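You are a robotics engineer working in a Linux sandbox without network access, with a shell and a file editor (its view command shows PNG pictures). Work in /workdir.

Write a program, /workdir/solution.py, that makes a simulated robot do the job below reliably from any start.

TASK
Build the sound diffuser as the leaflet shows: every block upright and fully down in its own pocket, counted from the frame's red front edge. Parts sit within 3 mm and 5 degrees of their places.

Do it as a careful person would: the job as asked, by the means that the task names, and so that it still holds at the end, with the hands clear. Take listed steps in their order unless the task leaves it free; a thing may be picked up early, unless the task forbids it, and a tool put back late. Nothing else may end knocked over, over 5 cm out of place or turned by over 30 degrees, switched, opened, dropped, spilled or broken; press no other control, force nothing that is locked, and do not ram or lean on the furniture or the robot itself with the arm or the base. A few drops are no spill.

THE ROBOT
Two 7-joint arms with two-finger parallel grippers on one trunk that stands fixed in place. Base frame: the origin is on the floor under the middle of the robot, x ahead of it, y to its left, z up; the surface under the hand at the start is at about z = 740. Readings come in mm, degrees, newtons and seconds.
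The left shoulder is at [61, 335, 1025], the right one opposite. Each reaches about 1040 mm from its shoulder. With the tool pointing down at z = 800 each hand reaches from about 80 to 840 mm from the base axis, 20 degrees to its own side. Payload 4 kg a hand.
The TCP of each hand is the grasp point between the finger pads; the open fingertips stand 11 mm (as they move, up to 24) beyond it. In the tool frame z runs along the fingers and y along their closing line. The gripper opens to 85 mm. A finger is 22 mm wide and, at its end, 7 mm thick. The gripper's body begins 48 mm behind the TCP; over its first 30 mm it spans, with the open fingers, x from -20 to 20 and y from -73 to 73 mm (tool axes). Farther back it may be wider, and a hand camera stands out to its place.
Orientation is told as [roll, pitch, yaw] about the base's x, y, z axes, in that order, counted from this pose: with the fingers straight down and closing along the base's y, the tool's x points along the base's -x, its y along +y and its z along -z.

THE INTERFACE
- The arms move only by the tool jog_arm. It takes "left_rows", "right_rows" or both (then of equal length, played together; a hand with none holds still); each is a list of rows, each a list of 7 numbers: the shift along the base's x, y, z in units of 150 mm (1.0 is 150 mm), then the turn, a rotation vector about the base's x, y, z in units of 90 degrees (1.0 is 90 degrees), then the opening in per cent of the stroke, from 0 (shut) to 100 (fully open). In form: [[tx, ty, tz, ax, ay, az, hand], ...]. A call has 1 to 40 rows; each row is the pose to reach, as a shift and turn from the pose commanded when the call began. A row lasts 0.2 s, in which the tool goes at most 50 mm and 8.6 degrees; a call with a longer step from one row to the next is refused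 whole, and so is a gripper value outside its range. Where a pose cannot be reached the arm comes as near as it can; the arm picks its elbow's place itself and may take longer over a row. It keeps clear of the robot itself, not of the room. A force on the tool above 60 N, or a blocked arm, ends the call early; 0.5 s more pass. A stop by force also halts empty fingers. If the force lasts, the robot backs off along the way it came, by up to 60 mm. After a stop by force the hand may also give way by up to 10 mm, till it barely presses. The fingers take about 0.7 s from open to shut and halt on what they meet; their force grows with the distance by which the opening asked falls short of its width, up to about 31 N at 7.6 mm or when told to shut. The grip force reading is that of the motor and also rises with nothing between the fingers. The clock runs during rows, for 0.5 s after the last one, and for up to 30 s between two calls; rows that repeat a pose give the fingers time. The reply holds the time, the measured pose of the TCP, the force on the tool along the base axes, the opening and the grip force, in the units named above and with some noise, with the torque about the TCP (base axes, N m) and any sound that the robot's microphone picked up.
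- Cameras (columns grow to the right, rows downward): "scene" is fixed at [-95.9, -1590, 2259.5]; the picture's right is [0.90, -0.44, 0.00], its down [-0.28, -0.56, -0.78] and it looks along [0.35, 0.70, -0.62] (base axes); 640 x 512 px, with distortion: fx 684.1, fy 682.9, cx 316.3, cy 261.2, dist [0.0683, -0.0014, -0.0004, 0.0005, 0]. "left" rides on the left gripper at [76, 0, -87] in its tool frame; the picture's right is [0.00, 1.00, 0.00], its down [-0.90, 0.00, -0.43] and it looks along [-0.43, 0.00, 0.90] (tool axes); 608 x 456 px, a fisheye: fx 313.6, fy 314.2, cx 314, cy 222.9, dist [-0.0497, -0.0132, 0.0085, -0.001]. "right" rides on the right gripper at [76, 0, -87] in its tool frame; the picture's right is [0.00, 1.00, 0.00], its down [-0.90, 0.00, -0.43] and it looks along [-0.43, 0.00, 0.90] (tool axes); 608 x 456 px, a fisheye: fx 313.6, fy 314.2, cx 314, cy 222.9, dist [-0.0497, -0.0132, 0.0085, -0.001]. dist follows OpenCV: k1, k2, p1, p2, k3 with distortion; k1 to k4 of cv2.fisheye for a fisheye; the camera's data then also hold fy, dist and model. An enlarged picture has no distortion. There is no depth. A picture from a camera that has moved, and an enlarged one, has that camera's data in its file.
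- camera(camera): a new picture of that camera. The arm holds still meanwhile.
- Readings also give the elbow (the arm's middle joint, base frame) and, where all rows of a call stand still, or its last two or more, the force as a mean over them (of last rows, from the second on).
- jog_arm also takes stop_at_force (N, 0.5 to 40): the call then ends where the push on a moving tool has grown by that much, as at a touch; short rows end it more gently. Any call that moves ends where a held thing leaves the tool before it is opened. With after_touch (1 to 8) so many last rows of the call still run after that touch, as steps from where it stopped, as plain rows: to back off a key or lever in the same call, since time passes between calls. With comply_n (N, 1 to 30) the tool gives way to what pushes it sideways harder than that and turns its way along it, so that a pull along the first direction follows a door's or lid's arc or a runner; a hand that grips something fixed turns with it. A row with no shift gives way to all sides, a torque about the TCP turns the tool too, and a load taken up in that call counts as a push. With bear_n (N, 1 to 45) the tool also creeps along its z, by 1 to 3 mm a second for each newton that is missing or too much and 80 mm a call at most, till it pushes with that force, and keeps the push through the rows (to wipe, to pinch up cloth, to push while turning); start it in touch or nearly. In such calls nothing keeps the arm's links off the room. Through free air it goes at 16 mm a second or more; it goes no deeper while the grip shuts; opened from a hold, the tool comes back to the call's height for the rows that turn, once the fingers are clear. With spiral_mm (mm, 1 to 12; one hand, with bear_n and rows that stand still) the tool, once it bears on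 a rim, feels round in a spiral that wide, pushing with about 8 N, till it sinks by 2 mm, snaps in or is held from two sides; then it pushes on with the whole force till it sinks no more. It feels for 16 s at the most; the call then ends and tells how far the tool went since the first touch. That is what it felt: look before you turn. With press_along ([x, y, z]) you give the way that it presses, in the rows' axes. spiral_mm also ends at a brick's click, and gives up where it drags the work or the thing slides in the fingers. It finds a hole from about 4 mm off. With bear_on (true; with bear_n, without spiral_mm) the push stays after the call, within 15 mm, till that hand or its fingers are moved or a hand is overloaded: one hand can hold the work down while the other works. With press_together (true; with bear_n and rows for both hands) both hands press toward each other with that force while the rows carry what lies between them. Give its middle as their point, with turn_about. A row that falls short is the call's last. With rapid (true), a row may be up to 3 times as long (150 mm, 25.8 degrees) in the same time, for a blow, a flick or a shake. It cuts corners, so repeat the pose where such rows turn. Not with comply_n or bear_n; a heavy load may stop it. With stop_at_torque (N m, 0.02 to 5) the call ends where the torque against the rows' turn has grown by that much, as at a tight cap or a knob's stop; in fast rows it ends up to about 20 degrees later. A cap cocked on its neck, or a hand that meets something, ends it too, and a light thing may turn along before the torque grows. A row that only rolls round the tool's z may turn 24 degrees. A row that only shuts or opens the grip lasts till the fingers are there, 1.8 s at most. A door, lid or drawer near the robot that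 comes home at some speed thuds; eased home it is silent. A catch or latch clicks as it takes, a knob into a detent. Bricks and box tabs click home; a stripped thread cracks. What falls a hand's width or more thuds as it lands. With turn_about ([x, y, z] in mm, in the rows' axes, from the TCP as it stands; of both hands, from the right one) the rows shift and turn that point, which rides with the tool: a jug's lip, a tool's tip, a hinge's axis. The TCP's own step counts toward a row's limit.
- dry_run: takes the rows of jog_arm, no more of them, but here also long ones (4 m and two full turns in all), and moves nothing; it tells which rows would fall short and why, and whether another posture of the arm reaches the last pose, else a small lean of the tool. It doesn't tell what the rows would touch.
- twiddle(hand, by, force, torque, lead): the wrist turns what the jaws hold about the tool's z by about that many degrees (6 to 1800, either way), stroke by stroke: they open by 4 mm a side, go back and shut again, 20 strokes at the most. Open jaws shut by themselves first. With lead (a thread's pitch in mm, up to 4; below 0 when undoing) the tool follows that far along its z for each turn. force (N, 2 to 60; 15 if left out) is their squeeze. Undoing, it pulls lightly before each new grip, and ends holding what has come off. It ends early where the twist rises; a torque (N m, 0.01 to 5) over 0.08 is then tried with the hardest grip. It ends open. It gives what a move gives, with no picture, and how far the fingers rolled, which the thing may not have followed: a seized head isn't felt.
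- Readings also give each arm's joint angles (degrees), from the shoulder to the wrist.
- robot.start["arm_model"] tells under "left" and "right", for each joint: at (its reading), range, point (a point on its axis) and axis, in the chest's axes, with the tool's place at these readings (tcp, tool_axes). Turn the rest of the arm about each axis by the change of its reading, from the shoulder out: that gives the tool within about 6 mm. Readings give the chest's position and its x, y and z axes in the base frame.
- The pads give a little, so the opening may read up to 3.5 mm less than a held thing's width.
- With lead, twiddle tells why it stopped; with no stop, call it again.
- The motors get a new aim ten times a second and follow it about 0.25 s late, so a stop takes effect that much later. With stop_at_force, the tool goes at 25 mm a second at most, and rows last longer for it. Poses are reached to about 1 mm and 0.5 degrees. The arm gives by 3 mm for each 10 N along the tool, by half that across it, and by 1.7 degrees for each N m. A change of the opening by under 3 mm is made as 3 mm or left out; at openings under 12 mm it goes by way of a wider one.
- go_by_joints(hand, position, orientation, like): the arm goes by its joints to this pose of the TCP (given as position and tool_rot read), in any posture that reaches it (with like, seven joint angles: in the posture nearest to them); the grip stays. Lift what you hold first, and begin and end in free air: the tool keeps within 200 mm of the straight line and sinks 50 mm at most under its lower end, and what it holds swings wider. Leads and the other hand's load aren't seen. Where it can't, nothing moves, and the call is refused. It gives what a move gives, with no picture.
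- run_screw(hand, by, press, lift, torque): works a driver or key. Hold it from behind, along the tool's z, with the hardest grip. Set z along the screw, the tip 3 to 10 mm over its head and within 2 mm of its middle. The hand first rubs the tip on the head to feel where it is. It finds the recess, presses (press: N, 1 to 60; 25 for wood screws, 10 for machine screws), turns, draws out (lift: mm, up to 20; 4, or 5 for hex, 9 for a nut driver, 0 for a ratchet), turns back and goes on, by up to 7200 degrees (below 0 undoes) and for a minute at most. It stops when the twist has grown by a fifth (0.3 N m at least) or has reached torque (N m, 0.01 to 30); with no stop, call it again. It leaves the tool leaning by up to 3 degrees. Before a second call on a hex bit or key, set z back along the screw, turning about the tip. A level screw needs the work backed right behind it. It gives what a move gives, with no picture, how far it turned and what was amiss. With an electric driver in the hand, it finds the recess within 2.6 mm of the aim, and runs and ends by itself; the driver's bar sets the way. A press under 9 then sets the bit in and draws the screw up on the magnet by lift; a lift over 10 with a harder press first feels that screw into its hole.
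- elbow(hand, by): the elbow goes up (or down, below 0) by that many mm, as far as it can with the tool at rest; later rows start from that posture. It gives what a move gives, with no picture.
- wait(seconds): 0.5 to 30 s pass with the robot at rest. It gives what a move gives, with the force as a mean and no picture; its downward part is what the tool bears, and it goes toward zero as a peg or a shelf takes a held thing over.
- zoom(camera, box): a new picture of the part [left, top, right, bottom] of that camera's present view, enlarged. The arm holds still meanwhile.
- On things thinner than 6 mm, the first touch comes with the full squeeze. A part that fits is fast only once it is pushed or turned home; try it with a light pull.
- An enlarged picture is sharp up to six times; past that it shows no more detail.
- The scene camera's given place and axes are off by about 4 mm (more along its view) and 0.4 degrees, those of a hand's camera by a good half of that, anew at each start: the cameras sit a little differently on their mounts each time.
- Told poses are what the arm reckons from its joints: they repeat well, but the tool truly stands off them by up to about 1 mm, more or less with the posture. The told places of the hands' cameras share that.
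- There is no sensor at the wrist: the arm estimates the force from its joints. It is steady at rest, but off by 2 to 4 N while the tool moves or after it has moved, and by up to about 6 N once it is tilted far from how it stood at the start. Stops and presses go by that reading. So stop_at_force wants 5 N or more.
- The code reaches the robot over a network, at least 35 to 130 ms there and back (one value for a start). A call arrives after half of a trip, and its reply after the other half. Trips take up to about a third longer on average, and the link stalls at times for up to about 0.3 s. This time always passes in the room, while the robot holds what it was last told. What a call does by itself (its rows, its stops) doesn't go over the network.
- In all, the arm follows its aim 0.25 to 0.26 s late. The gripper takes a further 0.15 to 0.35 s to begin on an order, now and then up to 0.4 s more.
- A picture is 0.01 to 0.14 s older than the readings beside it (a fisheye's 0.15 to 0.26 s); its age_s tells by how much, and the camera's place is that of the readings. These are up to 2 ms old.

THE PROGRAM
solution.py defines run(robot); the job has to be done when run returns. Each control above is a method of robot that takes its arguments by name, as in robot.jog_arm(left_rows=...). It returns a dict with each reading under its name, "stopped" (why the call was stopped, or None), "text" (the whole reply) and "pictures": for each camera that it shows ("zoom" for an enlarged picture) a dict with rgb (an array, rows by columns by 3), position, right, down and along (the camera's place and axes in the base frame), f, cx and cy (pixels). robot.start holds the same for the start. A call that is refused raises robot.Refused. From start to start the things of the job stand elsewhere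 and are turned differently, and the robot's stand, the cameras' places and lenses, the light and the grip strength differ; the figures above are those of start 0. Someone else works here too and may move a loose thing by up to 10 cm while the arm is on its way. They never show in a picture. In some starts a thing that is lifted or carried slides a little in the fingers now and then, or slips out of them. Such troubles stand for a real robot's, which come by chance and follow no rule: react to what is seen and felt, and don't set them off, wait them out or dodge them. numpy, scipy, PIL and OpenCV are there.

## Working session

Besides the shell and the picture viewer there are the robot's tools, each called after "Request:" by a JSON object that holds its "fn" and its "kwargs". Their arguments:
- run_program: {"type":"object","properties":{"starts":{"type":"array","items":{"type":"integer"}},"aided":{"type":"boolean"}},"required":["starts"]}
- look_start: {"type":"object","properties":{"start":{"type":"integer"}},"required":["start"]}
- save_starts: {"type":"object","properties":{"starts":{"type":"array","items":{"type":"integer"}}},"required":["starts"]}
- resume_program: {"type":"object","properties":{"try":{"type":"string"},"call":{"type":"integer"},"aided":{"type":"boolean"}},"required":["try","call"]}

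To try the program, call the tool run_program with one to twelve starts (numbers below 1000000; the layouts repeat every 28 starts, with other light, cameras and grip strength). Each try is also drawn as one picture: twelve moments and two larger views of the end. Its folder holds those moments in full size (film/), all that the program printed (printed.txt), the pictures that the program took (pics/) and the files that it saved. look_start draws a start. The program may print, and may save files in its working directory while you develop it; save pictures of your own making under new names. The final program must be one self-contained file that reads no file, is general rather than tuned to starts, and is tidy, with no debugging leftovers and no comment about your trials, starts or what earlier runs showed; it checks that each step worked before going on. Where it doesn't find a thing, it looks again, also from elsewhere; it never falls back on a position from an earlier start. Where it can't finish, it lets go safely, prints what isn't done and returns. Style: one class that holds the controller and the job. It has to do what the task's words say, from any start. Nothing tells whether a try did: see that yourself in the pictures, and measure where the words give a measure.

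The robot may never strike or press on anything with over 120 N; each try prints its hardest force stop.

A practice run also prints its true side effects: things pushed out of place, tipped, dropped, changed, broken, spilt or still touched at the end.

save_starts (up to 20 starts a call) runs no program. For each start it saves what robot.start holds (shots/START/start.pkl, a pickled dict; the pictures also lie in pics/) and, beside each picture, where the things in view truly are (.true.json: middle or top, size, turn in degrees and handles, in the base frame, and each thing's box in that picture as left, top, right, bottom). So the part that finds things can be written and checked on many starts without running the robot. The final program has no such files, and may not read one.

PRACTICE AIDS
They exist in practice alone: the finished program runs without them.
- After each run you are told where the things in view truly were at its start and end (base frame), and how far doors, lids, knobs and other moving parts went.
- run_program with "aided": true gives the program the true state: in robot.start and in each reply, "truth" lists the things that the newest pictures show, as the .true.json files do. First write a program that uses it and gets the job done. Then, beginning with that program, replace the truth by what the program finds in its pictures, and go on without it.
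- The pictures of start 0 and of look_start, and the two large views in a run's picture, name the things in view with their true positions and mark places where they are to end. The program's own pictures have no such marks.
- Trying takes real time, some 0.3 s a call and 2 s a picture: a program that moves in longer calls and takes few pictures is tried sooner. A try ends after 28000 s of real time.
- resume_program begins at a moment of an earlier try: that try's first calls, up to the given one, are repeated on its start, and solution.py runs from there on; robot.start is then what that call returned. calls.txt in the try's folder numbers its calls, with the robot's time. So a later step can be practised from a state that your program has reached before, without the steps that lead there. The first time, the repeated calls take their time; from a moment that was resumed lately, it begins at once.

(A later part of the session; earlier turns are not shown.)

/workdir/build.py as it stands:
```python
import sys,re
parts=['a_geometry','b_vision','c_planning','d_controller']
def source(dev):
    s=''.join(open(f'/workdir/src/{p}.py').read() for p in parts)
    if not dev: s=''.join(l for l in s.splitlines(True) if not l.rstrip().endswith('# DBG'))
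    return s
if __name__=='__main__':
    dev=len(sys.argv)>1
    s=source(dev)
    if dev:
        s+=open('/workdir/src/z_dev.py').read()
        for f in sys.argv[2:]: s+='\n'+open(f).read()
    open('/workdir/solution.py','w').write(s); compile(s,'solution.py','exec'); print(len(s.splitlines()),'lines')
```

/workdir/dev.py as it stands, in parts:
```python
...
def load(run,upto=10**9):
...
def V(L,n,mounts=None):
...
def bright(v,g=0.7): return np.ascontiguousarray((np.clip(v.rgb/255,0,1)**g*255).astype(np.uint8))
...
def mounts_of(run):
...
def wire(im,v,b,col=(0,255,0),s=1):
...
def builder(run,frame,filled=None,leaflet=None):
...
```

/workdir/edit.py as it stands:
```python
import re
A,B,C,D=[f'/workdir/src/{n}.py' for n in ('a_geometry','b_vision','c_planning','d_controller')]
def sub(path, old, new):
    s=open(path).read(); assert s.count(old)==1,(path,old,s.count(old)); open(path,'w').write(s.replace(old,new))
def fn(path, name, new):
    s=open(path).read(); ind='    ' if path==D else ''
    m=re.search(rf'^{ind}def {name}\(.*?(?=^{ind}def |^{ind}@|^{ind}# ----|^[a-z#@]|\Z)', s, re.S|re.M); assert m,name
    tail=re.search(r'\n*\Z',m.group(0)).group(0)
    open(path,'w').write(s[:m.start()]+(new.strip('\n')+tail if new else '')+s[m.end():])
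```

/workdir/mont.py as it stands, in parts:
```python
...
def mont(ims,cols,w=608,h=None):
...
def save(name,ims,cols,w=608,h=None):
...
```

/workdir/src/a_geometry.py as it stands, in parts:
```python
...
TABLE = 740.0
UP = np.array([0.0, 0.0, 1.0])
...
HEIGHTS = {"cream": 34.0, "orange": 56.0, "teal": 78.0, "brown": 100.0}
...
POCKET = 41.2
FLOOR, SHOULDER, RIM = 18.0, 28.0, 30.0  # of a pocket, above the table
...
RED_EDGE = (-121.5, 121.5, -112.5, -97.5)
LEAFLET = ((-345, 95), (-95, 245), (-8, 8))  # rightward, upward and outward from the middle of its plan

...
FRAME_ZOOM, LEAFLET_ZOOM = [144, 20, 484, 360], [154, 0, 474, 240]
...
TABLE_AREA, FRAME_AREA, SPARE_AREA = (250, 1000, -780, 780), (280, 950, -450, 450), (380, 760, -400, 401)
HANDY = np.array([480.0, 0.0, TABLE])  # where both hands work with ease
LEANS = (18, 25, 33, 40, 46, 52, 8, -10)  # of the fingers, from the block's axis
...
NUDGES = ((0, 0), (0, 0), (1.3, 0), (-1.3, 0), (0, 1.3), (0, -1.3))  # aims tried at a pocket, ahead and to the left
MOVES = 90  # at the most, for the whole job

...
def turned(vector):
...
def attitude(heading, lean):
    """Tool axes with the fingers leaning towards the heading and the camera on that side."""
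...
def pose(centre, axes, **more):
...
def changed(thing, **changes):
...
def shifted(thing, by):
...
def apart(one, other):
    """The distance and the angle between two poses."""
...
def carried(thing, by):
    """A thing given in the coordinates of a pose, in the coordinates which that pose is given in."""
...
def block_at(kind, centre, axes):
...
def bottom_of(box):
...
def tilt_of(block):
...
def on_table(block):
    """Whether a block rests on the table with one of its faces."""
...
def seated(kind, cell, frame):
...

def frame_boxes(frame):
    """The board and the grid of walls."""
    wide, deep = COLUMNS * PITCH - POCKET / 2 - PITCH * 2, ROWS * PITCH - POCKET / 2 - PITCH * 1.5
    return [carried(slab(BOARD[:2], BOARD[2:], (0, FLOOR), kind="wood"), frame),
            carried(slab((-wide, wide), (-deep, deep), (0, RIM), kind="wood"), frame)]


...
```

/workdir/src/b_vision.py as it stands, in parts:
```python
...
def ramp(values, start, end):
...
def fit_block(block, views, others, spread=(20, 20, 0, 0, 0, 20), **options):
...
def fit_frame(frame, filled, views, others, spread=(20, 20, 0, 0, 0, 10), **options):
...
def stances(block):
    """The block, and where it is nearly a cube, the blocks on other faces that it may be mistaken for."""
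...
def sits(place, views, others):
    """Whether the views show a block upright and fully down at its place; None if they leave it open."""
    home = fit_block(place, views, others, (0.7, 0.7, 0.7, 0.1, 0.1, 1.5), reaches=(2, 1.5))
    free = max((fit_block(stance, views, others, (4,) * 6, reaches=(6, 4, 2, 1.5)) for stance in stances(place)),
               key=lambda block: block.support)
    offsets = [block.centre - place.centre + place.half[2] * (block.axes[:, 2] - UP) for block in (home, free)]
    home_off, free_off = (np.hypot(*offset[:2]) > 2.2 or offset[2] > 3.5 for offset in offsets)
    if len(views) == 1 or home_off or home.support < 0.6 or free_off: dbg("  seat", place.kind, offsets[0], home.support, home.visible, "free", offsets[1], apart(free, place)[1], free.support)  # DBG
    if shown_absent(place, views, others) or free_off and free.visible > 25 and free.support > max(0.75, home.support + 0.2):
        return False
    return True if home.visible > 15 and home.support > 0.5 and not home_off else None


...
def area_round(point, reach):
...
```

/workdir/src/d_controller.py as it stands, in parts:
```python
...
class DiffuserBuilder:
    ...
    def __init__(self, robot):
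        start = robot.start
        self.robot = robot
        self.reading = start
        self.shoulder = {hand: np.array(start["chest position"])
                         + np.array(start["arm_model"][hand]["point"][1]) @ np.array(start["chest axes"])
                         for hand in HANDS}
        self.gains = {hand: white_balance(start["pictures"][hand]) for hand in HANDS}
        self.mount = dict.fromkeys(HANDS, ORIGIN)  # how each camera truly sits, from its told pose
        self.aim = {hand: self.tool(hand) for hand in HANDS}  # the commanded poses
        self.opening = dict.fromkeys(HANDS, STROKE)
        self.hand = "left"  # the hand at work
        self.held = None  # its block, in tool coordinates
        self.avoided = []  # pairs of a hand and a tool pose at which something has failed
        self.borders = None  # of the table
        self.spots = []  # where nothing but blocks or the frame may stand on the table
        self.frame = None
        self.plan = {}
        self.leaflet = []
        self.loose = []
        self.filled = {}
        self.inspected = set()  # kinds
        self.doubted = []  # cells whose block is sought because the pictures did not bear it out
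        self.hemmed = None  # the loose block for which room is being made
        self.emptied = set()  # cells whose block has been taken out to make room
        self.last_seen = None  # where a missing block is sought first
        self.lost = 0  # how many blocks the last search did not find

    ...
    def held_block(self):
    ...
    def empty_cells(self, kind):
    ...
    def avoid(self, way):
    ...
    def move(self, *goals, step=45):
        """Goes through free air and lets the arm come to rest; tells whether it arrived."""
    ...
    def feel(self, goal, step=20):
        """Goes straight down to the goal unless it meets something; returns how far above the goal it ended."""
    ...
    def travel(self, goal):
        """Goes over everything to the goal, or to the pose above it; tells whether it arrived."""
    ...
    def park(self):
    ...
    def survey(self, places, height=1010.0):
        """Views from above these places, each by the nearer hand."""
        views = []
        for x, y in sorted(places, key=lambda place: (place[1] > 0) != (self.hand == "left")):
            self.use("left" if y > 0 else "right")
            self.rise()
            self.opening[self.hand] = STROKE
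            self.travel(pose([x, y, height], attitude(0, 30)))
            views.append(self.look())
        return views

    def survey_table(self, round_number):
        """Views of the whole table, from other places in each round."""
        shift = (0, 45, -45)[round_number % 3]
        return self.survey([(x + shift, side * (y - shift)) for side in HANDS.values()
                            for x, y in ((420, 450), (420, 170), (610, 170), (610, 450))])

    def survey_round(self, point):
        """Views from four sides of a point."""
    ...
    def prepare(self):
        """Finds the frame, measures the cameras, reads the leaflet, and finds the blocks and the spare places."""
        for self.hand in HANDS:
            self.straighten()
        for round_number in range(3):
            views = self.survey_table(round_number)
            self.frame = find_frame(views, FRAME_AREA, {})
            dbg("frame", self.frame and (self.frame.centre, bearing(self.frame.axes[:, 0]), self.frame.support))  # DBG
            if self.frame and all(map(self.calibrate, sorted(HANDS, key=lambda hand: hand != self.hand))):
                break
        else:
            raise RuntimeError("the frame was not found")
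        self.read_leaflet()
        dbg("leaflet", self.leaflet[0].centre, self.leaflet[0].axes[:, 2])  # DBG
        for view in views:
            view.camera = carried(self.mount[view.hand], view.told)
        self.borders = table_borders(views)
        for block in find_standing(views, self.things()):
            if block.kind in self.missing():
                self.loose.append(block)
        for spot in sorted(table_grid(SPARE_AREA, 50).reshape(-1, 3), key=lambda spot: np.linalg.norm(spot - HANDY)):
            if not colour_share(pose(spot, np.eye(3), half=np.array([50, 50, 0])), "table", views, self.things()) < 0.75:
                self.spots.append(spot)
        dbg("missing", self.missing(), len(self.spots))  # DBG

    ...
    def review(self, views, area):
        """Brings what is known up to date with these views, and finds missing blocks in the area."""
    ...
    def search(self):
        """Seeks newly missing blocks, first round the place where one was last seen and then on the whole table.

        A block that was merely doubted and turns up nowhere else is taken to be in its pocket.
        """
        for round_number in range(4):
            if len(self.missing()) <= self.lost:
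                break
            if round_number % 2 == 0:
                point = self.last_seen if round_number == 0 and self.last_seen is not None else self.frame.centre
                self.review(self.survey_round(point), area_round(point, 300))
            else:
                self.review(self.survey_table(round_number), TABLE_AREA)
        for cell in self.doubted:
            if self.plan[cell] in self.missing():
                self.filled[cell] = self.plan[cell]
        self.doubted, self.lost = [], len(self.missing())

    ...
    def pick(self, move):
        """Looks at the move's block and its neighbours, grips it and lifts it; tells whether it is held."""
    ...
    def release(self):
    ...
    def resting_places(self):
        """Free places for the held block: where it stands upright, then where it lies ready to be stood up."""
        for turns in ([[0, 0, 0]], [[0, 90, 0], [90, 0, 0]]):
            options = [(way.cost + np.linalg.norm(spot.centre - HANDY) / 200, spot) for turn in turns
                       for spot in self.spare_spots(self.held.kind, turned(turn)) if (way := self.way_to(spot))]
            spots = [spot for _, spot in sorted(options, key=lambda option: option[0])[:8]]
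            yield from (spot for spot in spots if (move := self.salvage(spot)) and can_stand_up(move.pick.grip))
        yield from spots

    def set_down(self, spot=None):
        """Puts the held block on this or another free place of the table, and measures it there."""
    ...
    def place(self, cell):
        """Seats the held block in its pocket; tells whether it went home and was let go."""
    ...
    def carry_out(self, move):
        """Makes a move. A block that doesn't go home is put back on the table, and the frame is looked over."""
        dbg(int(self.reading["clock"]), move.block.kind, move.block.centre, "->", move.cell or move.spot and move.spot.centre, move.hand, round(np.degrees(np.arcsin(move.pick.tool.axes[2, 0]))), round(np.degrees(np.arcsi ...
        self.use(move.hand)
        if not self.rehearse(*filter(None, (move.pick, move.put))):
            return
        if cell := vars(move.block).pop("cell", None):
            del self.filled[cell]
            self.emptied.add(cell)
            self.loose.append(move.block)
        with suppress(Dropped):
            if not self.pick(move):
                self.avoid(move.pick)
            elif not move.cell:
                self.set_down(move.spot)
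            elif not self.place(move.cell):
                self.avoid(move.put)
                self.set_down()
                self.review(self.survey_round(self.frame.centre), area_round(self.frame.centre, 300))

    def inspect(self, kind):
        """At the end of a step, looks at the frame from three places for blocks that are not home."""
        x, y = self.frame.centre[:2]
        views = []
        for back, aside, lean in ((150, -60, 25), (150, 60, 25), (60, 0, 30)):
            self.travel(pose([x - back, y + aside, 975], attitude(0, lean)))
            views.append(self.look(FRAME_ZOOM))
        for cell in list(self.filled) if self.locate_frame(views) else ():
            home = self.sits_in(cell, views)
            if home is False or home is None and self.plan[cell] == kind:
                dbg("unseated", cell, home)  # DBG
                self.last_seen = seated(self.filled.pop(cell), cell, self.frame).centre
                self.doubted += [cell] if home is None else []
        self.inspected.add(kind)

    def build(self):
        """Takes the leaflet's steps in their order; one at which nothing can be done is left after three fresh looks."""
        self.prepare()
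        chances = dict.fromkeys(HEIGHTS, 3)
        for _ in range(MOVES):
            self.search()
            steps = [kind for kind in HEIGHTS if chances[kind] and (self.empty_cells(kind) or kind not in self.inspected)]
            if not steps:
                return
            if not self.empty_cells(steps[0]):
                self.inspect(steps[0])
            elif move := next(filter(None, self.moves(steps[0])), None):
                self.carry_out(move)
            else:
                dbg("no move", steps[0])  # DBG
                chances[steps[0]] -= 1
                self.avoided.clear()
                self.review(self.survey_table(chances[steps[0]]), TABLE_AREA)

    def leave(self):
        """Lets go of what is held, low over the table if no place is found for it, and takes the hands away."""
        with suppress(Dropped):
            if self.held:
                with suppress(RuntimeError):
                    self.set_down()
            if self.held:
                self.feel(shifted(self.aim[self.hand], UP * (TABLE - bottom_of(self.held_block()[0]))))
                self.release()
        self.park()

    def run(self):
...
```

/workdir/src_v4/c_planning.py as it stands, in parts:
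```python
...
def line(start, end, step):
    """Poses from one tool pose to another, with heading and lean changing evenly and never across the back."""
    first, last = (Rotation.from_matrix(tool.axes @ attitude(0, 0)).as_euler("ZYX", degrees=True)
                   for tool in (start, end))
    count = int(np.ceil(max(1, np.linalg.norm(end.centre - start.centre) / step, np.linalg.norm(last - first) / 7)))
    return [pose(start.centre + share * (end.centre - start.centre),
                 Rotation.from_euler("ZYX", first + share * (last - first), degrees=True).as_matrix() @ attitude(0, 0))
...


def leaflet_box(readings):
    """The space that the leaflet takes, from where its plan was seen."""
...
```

View /workdir/runs/018_start28/film.png

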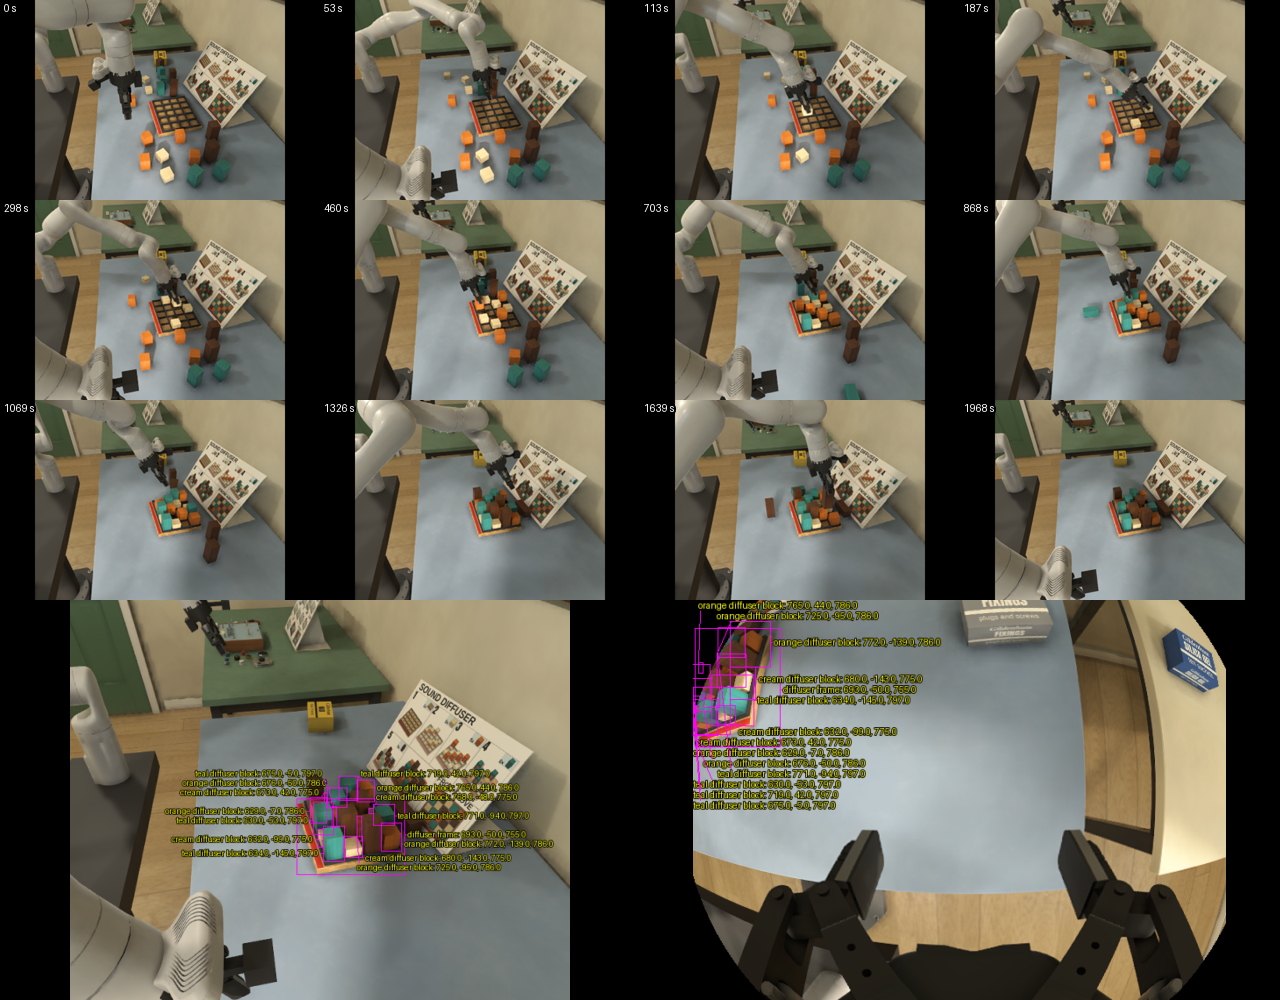

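```bash
cd /workdir; python3 - <<'E'
exec(open('dev.py').read())
L=load('018_start95')
for n,(name,kw,r) in enumerate(L):
    if 'refused' in r:
        rows=np.array(list(kw.values())[0]); print(n,name,r['refused'][:200]); print(rows[:3,:3]*150, np.linalg.norm(rows[:3,3:6]*90,axis=1))
E
grep -n -E 'fallen cream .*\[ ?9[01]' runs/018_start69/debug.txt | cut -c1-170 | head; grep -E '^leaflet|frame \(' runs/018_start69/debug.txt | cut -c1-200
```

```text
162 jog_arm row 1 steps farther than a row can; nothing moved
[[-23.77 -16.39  -0.43]
 [-47.54 -32.79  -0.85]
 [-71.31 -49.18  -1.28]] [ 8.69 17.4  26.12]
164 jog_arm row 1 steps farther than a row can; nothing moved
[[-23.77 -16.39  -0.43]
 [-47.54 -32.79  -0.85]
 [-71.31 -49.18  -1.28]] [ 8.69 17.4  26.12]
101:[273][275]  fallen cream [892. 156. 760.] [912.65 151.79 769.08] 50.65 478.31 0.35 46 False
115:[326][328]  fallen cream [ 934. -246.  760.] [ 912.51 -240.64  760.  ] 90.0 309.21 0.32 28 True
116:  fallen cream [934. 150. 760.] [910.35 153.37 765.69] 40.75 267.02 0.34 40 False
120:[330][332][334][336][339][341][343][345]  fallen cream [892. 156. 760.] [918.38 140.06 760.  ] 90.0 460.84 0.26 43 True
121:  fallen cream [ 916. -264.  796.] [ 923.52 -241.68  760.  ] 90.0 225.41 0.38 24 True
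219:[572][574][576][578]  fallen cream [ 864.1 -266.7  772. ] [ 908.58 -245.09  766.04] 18.1 609.2 0.48 44 False
[6][8][10][12][15][17][19][21]frame (array([595.96, -64.59, 740.  ]), np.float64(-84.03945320721708), np.float64(0.6436698802607415))
leaflet [881.82 -49.43 861.26] [-0.83 -0.    0.55]
```

```bash
cd /workdir; python3 - <<'E'
exec(open('dev.py').read())
run='018_start69'
L=load(run,600); m=mounts_of(run)
b=builder(run,None,leaflet=[881.82,-49.43,861.26])
ims=[]
for n in (572,574,576,578,326,328):
    v=V(L,n,m); im=bright(v); wire(im,v,b.leaflet[0]); wire(im,v,block_at('cream',[908.6,-245,766],np.eye(3)),(255,0,255)); wire(im,v,block_at('cream',[912,151,766],np.eye(3)),(255,0,255)); ims.append(im)
mont.save('/workdir/tmp/a.png',ims,3,600)
E
```

```text
(no output)
```

View /workdir/tmp/a.png

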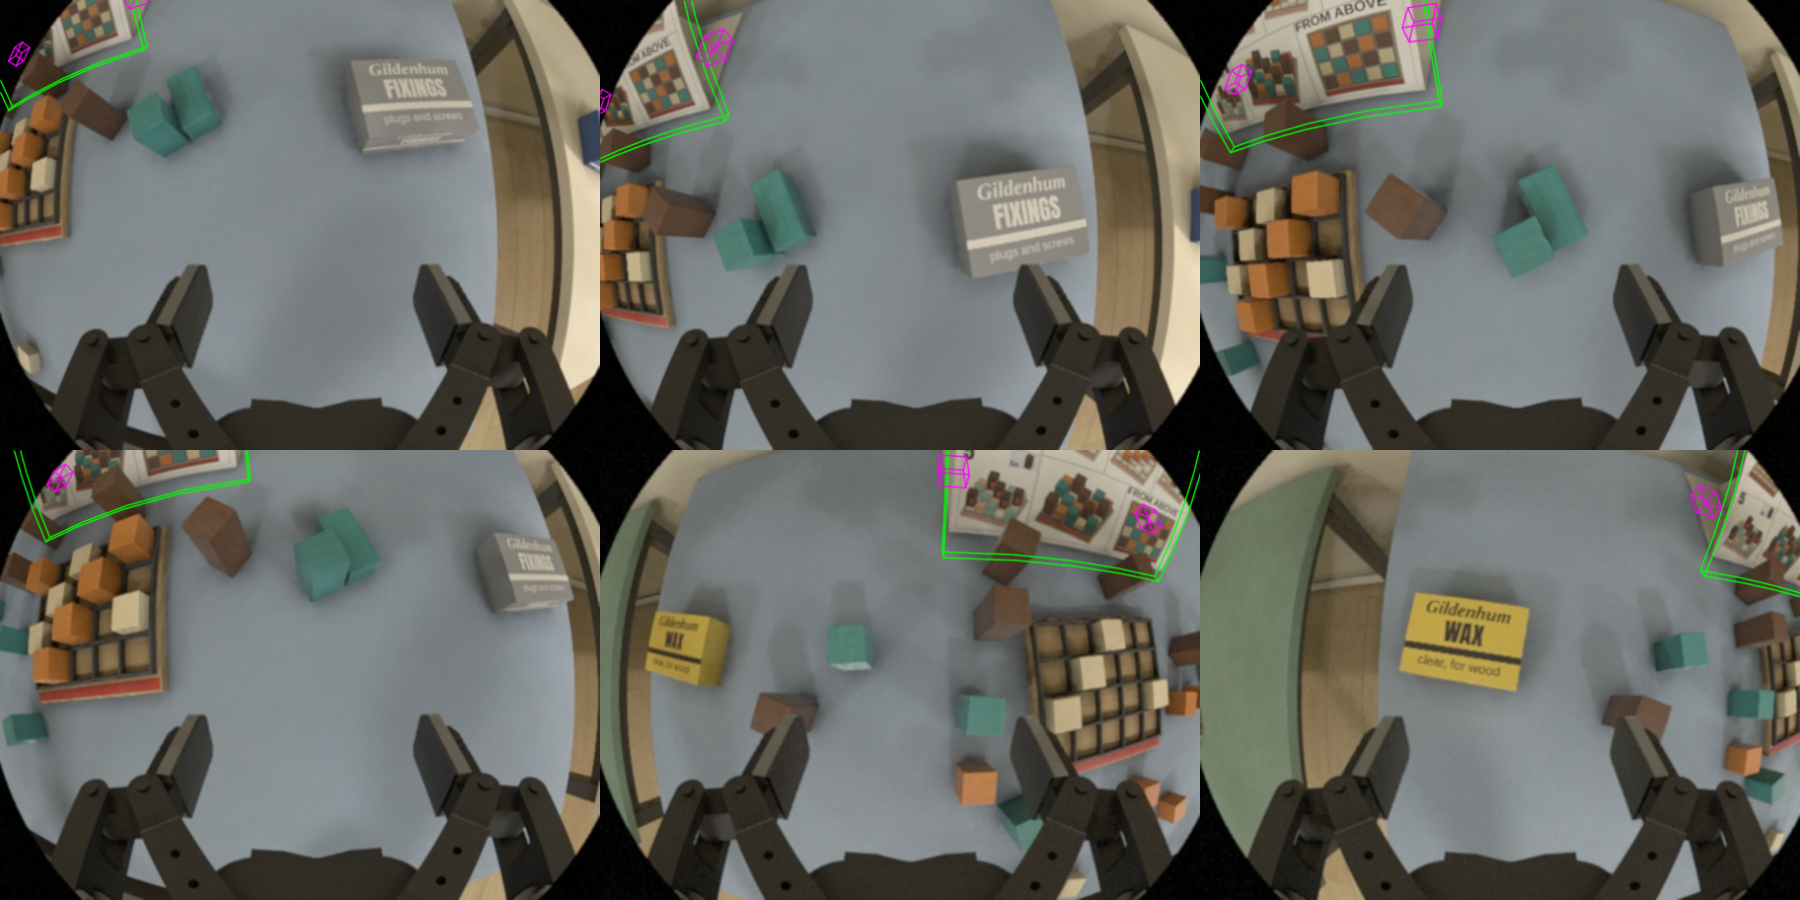

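```bash
cd /workdir; cat > tmp/insp.py <<'E'
# collect inspections (three FRAME_ZOOM views in a row) with truth
exec(open('dev.py').read())
def inspections(run):
    L=load(run); m=mounts_of(run); out=[]
    z=[n for n,(name,kw,r) in enumerate(L) if name in('camera','zoom')]
    for a,b,c in zip(z,z[1:],z[2:]):
        if a>50 and all(L[n][0]=='zoom' and L[n][1]['box']==FRAME_ZOOM for n in (a,b,c)): out.append((a,b,c))
    return L,m,out
E
python3 - <<'E'
exec(open('/workdir/tmp/insp.py').read())
import collections
for run in sorted(os.listdir('runs')):
    if run[:3] in ('012','013','018'):
        t=open(f'runs/{run}/debug.txt').read()
        print(run, re.findall(r'unseated (\(\d, \d\) \w+)',t), len(re.findall(r'not seated',t)))
E
```

```text
012_start10 [] 0
012_start5 [] 0
012_start6 [] 1
012_start7 [] 0
012_start8 [] 0
012_start9 ['(3, 1) None'] 0
013_start1 [] 0
013_start11 [] 0
013_start12 [] 0
013_start13 [] 0
013_start28 [] 0
013_start30 [] 0
013_start31 [] 0
013_start33 [] 0
013_start34 [] 0
013_start37 [] 0
013_start4 [] 0
013_start57 ['(2, 2) None'] 0
018_start12 ['(3, 1) None'] 0
018_start13 [] 0
018_start145 [] 0
018_start28 [] 0
018_start31 [] 0
018_start4 [] 0
018_start69 ['(4, 2) False'] 0
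018_start95 [] 0
```

```bash
cd /workdir; cat >> tmp/insp.py <<'E'
def cases(run):
    L,m,out=inspections(run); t=open(f'runs/{run}/debug.txt').read(); res=[]
    for ns in out:
        i=t.find(f'[{ns[0]}]'); ks=re.findall(r'\d+ (cream|orange|teal|brown) \[[^\]]*\] -> \(',t[:i])
        if not ks: continue
        k=max(ks,key=list(HEIGHTS).index); order=list(HEIGHTS)[:list(HEIGHTS).index(k)+1]
        views=[V(L,n,m) for n in ns]
        fr=None
        for n in range(ns[-1],0,-1):
            f=[x for x in L[n][2].get('truth') or [] if 'frame' in x['name']]
            if f: fr=f[0]; break
        R=turned(UP*fr['yaw']); frame=pose(np.array([*fr['centre'][:2],TABLE])+7*R[:,1],R)
        filled={c:kk for c,kk in PLAN.items() if kk in order}
        frame=fit_frame(frame,filled,views,[],spread=(10,10,1,0,0,5))
        res.append((run,ns,k,frame,filled,views))
    return res
E
cat > tmp/t1.py <<'E'
exec(open('/workdir/tmp/insp.py').read())
def leaning(place,frame):
    out=[]
    for heading in range(0,360,90):
        R=frame.axes@turned(UP*heading); T=R@turned([0,17,0])
        out.append(changed(place,axes=T,centre=place.centre-UP*place.half[2]+17.5*R[:,0]+T@[-20,0,place.half[2]]))
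    return out
for run in sys.argv[1:]:
  for run,ns,k,frame,filled,views in cases(run):
    blocks={c:seated(kk,c,frame) for c,kk in filled.items()}
    line_=[]
    for c,p in blocks.items():
        others=frame_boxes(frame)+[b for cc,b in blocks.items() if cc!=c]
        home=fit_block(p,views,others,(0.7,0.7,0.7,0.1,0.1,1.5),reaches=(2,1.5))
        ls=[fit_block(l,views,others,(2,2,1,4,4,2),reaches=(4,2,1.5)) for l in leaning(p,frame)]
        b=max(ls,key=lambda l:l.support*(tilt_of(l)>6))
        if home.support<0.6 or b.support>home.support-0.15: line_.append(f"{p.kind[0]}{c[0]}{c[1]} {home.support:.2f}/{home.visible} L{b.support:.2f}/{b.visible}/{tilt_of(b):.0f}")
    print(run,ns[0],k,f"{frame.support:.2f}",' | '.join(line_),flush=True)
E
python3 tmp/t1.py 018_start13 018_start69 018_start12 012_start9 013_start57 > tmp/o1.txt 2>&1 & python3 tmp/t1.py 013_start28 013_start13 013_start1 012_start5 018_start145 > tmp/o2.txt 2>&1; wait; cat tmp/o1.txt tmp/o2.txt
```

```text
018_start13 198 cream 0.76 
018_start13 354 orange 0.71 
018_start13 512 teal 0.74 o10 0.37/81 L0.86/84/17
018_start69 555 orange 0.68 c30 0.03/71 L0.23/93/21
018_start69 932 teal 0.72 o43 0.14/90 L0.22/97/15 | c30 0.00/66 L0.22/86/18
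018_start69 1210 brown 0.70 o43 0.15/53 L0.15/50/18 | c12 0.41/56 L0.18/47/15 | b42 0.01/111 L0.02/101/17 | c30 0.00/64 L0.16/84/19
018_start69 1282 brown 0.75 c23 0.80/35 L0.69/36/18 | o43 0.10/52 L0.07/66/17 | c12 0.48/56 L0.19/65/16 | c30 0.00/66 L0.18/77/19
018_start12 192 cream 0.74 
018_start12 422 orange 0.66 
018_start12 599 teal 0.74 o10 0.71/79 L0.58/68/17
018_start12 817 brown 0.78 c23 0.55/42 L0.21/37/16 | t33 0.58/90 L0.14/115/17 | c12 0.03/67 L0.02/58/17 | b31 0.48/100 L0.24/134/16
018_start12 911 brown 0.80 c23 0.52/42 L0.24/37/16 | t33 0.58/90 L0.16/112/16 | c12 0.11/67 L0.05/68/17 | b31 0.56/100 L0.21/135/17 | o10 0.71/78 L0.57/68/17
012_start9 175 cream 0.79 
012_start9 291 orange 0.70 
012_start9 442 teal 0.75 c30 0.75/76 L0.64/45/15
012_start9 557 brown 0.76 t33 0.59/91 L0.16/114/17 | c12 0.32/67 L0.13/56/17 | b31 0.51/101 L0.22/147/17 | o10 0.52/78 L0.49/77/17
013_start57 195 cream 0.76 
013_start57 308 orange 0.73 
013_start57 422 teal 0.80 
013_start57 536 brown 0.78 c12 0.22/61 L0.17/47/17 | b22 0.54/108 L0.17/143/17 | o32 0.51/99 L0.45/74/17 | b42 0.46/108 L0.21/123/17 | o10 0.37/66 L0.30/79/14
013_start13 162 cream 0.77 
013_start1 179 cream 0.71 
013_start1 313 orange 0.70 
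013_start1 467 teal 0.74 
013_start1 581 brown 0.81 c12 0.18/60 L0.12/67/17 | o32 0.63/99 L0.49/74/18
012_start5 223 cream 0.74 
012_start5 360 orange 0.73 
012_start5 493 teal 0.79 
012_start5 677 brown 0.84 o32 0.46/65 L0.48/49/19
018_start145 198 cream 0.76 
018_start145 372 orange 0.71 
018_start145 513 teal 0.75 
018_start145 761 brown 0.83 c12 0.17/39 L0.09/43/16 | o32 0.46/65 L0.43/33/18 | c41 0.74/79 L0.64/65/16
```

```bash
cd /workdir; cat > tmp/t2.py <<'E'
exec(open('/workdir/tmp/insp.py').read())
C=cases('018_start69'); L=load('018_start69',1300)
ims=[]
for run,ns,k,frame,filled,views in C[1:3]:
    p=seated('orange',(4,3),frame); print(p.centre)
    for n in range(ns[0]-6,ns[0]+1):
        for x in L[n][2].get('truth') or []:
            if 'orange' in x['name'] and np.linalg.norm(np.array(x['centre'])-p.centre)<30: print(n,x)
    for v in views:
        im=bright(v); wire(im,v,p); ims.append(im)
mont.save('/workdir/tmp/a.png',ims,3,560)
E
python3 tmp/t2.py | uniq -f1
```

```text
[ 671.47 -147.94  785.77]
926 {'name': 'orange diffuser block', 'centre': [673.0, -163.0, 791.0], 'size': [40.0, 40.0, 56.0], 'yaw': -84.0, 'tilt': 45, 'foot_top_z': [757.0, 825.0]}
[ 671.19 -148.54  785.64]
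1204 {'name': 'orange diffuser block', 'centre': [673.0, -164.0, 791.0], 'size': [40.0, 40.0, 56.0], 'yaw': -84.0, 'tilt': 45, 'foot_top_z': [757.0, 825.0]}
```

View /workdir/tmp/a.png

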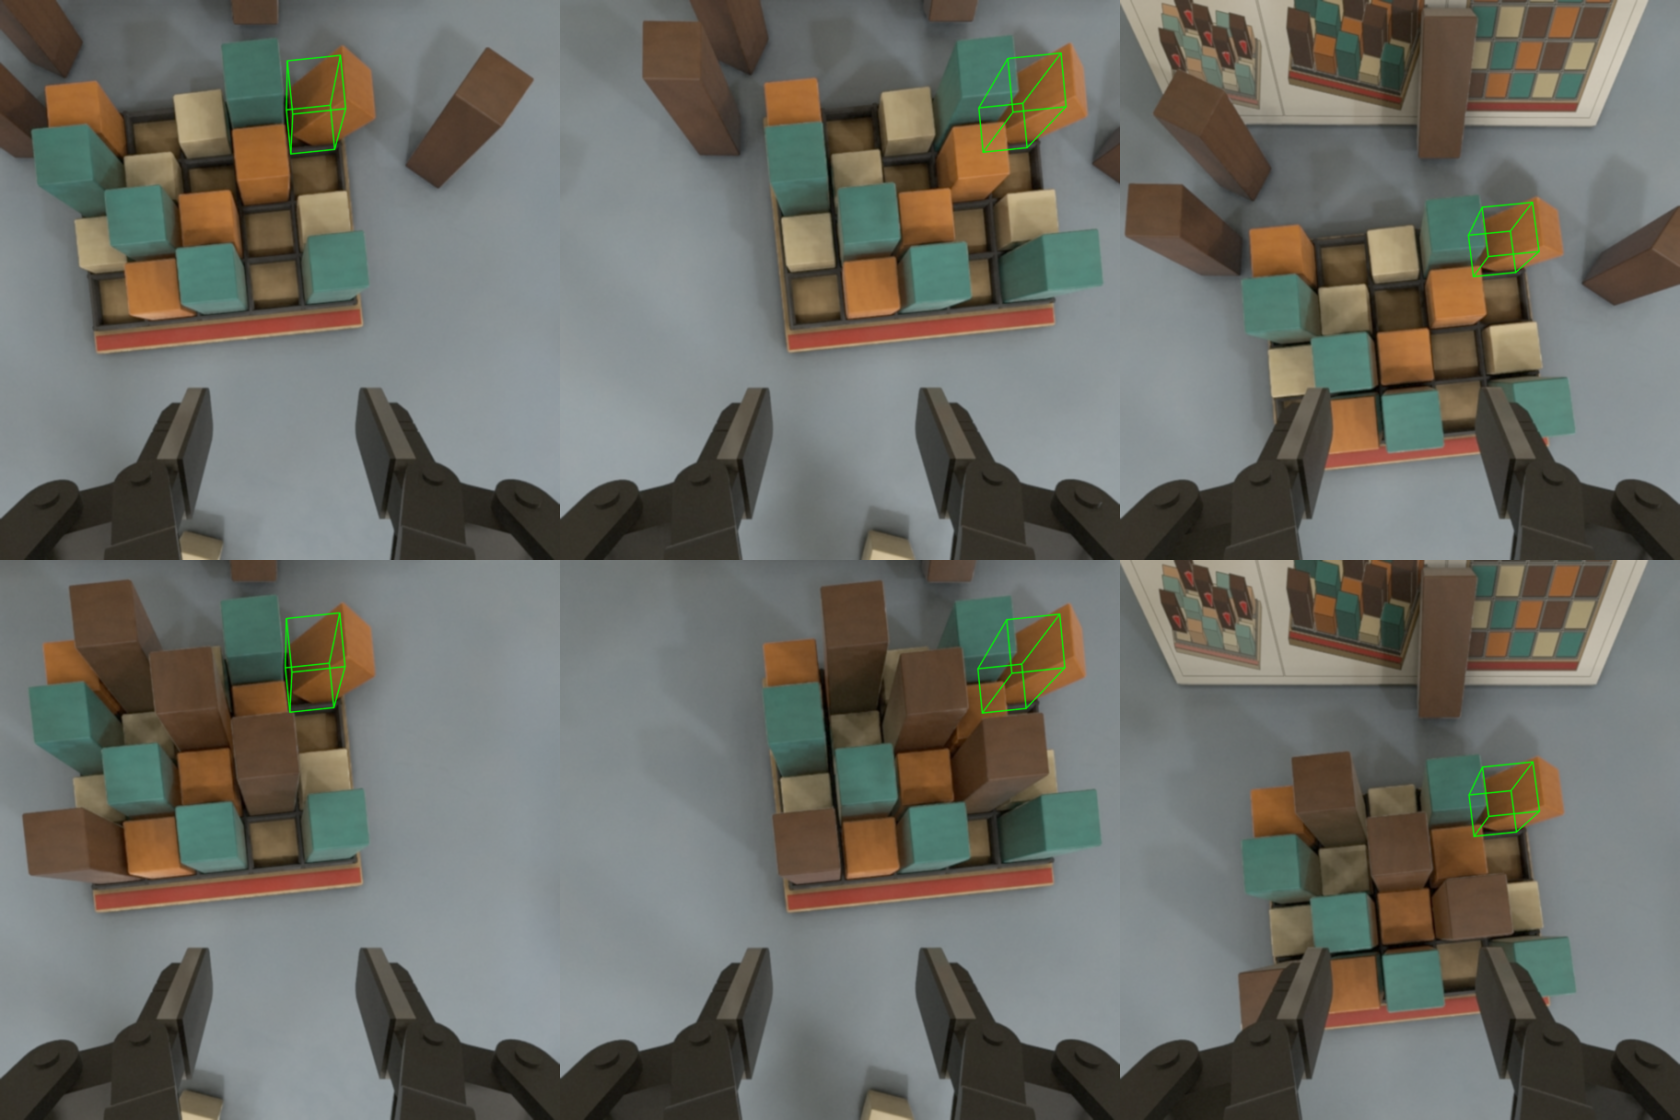

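```bash
cd /workdir; cp -r src src_v5; python3 - <<'E'
from edit import *
sub(A,'LEAFLET = ((-345, 95), (-95, 245), (-8, 8))  # rightward, upward and outward from the middle of its plan',
      'LEAFLET = ((-345, 95), (-95, 245), (-170, 8))  # with its stand: right, up and out from the middle of its plan')
sub(A,'HANDY = np.array([480.0, 0.0, TABLE])  # where both hands work with ease','HANDY = np.array([520.0, 0.0, TABLE])  # where both hands work with ease')
sub(A,'''def frame_boxes(frame):''','''def wedged(place):
    """The poses in which a seated block stays when it has been knocked over against a wall of its pocket."""
    poses = []
    for heading, tilt in itertools.product((0, 90, 180, 270), (14, 24, 35, 45)):
        axes = place.axes @ turned(UP * heading)
        wall = POCKET / 2 - (SHOULDER - FLOOR) * np.tan(np.radians(tilt))
        edge = pose(place.centre + axes @ [wall, 0, -place.half[2]], axes @ turned([0, tilt, 0]))
        poses.append(carried(block_at(place.kind, place.half * [-1, 0, 1], np.eye(3)), edge))
    return poses


def frame_boxes(frame):''')
sub(C,'np.linalg.norm(last - first) / 7)))','np.abs(last - first).sum() / 8)))')
sub(C,'''def leaflet_box(readings):''','''def inconvenience(spot):
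    """How poor a place on the table is for putting a block down: far from the middle, or close to the front edge."""
    return np.linalg.norm(spot - HANDY) / 200 + 4 * ramp(spot[0], HANDY[0] - 50, SPARE_AREA[0])


def leaflet_box(readings):''')
sub(B,'''    free = max((fit_block(stance, views, others, (4,) * 6, reaches=(6, 4, 2, 1.5)) for stance in stances(place)),
               key=lambda block: block.support)''','''    guesses = stances(place) + (wedged(place) if home.support < 0.6 else [])
    free = max((fit_block(guess, views, others, (4,) * 6, reaches=(6, 4, 2, 1.5)) for guess in guesses),
               key=lambda block: block.support)''')
sub(D,"key=lambda spot: np.linalg.norm(spot - HANDY)):","key=inconvenience):")
sub(D,"way.cost + np.linalg.norm(spot.centre - HANDY) / 200, spot)","way.cost + inconvenience(spot.centre), spot)")
sub(D,'''            self.travel(pose([x, y, height], attitude(0, 30)))''','''            self.travel(pose([x, y, height], attitude(0, 30 if x > 400 else 12)))''')
sub(D,'''        shift = (0, 45, -45)[round_number % 3]''','''        shift = (0, -45, 45)[round_number % 3]''')
sub(D,'''self.review(self.survey_table(round_number), TABLE_AREA)
        for cell in self.doubted''','''self.review(self.survey_table((round_number + 1) // 2), TABLE_AREA)
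        for cell in self.doubted''')
E
cat > tmp/t3.py <<'E'
exec(open('/workdir/tmp/insp.py').read())
def dbg(*a): pass
for run in sys.argv[1:]:
  for run,ns,k,frame,filled,views in cases(run):
    blocks={c:seated(kk,c,frame) for c,kk in filled.items()}
    line_=[]; t0=time.time()
    for c,p in blocks.items():
        others=frame_boxes(frame)+[b for cc,b in blocks.items() if cc!=c]
        s=sits(p,views,others)
        if s is not True: line_.append(f"{p.kind[0]}{c[0]}{c[1]} {s}")
    print(run,ns[0],k,' | '.join(line_),f"{time.time()-t0:.1f}s",flush=True)
E
python3 tmp/t3.py 018_start13 018_start69 018_start12 012_start9 013_start57 013_start4 013_start11 013_start30 012_start7 > tmp/o1.txt 2>&1 & python3 tmp/t3.py 013_start31 013_start33 013_start34 013_start37 013_start1 012_start5 012_start6 012_start8 012_start10 018_start145 > tmp/o2.txt 2>&1; wait; cat tmp/o1.txt tmp/o2.txt | grep -E 'None|False|Err'
```

```text
018_start13 512 teal o10 False 1.4s
018_start69 555 orange c30 None 1.1s
018_start69 932 teal o43 False | c30 None 1.9s
018_start69 1210 brown o43 False | c12 None | b42 False | c30 None 3.1s
018_start69 1282 brown o43 False | c12 None | c30 None 2.9s
018_start12 817 brown c12 None | b31 None 3.3s
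018_start12 911 brown c12 None 2.9s
012_start9 557 brown c12 None 4.1s
013_start57 536 brown c12 None | b42 None | o10 None 3.7s
013_start4 553 brown c12 None 2.2s
013_start11 570 brown c12 None 1.8s
012_start7 502 brown c12 None 2.2s
013_start31 506 brown o32 None | o21 None 2.5s
013_start33 628 brown o32 None 2.1s
013_start34 500 brown c12 None | o21 None 2.3s
013_start1 581 brown c12 None 1.9s
012_start5 677 brown o32 None 2.1s
012_start6 608 brown c12 None 2.7s
012_start8 501 brown c12 None 2.4s
012_start10 505 brown c12 None 2.2s
018_start145 761 brown c12 None | o32 None 2.1s
```

```bash
cd /workdir; python3 - <<'E'
from edit import *
sub(A,'MOVES = 90 ','MOVES = 140 ')
sub(D,'''        self.inspected = set()  # kinds
''','''        self.inspected = set()  # the kinds whose step has been checked
        self.disturbed = False  # whether a mishap may have knocked the seated blocks since they were last seen
''')
sub(D,'''        with suppress(Dropped):
            if not self.pick(move):
                self.avoid(move.pick)
            elif not move.cell:
                self.set_down(move.spot)
            elif not self.place(move.cell):
                self.avoid(move.put)
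                self.set_down()
                self.review(self.survey_round(self.frame.centre), area_round(self.frame.centre, 300))
''','''        self.disturbed = bool(self.filled) and apart(move.block, self.frame)[0] < 180 and not on_table(move.block)
        try:
            if not self.pick(move):
                self.avoid(move.pick)
            elif not move.cell:
                self.set_down(move.spot)
            elif not self.place(move.cell):
                self.avoid(move.put)
                self.disturbed = True
                self.set_down()
                self.review(self.survey_round(self.frame.centre), area_round(self.frame.centre, 300))
        except Dropped:
            self.disturbed |= np.linalg.norm((self.last_seen - self.frame.centre)[:2]) < 250
''')
sub(D,'''    def inspect(self, kind):
        """At the end of a step, looks at the frame from three places for blocks that are not home."""''','''    def inspect(self, kind=None):
        """Looks at the frame from three places for blocks that are not home; those of the kind must be seen to be."""''')
sub(D,'''        self.inspected.add(kind)
''','''        self.disturbed = False
''')
sub(D,'''            if not steps:
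                return
            if not self.empty_cells(steps[0]):
                self.inspect(steps[0])
''','''            if self.disturbed:
                self.inspect()
            elif not steps:
                return
            elif not self.empty_cells(steps[0]):
                self.inspect(steps[0])
                self.inspected.add(steps[0])
''')
fn(D,'leave','''    def leave(self):
        """Lets go of what is held, low over the table if no place is found for it, and takes the hands away."""
        with suppress(Dropped, RuntimeError, self.robot.Refused):
            if self.held:
                self.set_down()
        with suppress(Dropped):
            if self.held:
                self.feel(shifted(self.aim[self.hand], UP * (TABLE - bottom_of(self.held_block()[0]))))
                self.release()
        self.park()
''')
E
grep -n "self.disturbed = bool" src/d_controller.py; sed -i 's/self.disturbed = bool(self.filled) and apart(move.block, self.frame)\[0\] < 180 and not on_table(move.block)/self.disturbed = not on_table(move.block)/' src/d_controller.py
python3 build.py dev
```

```text
657:        self.disturbed = bool(self.filled) and apart(move.block, self.frame)[0] < 180 and not on_table(move.block)
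1687 lines
```

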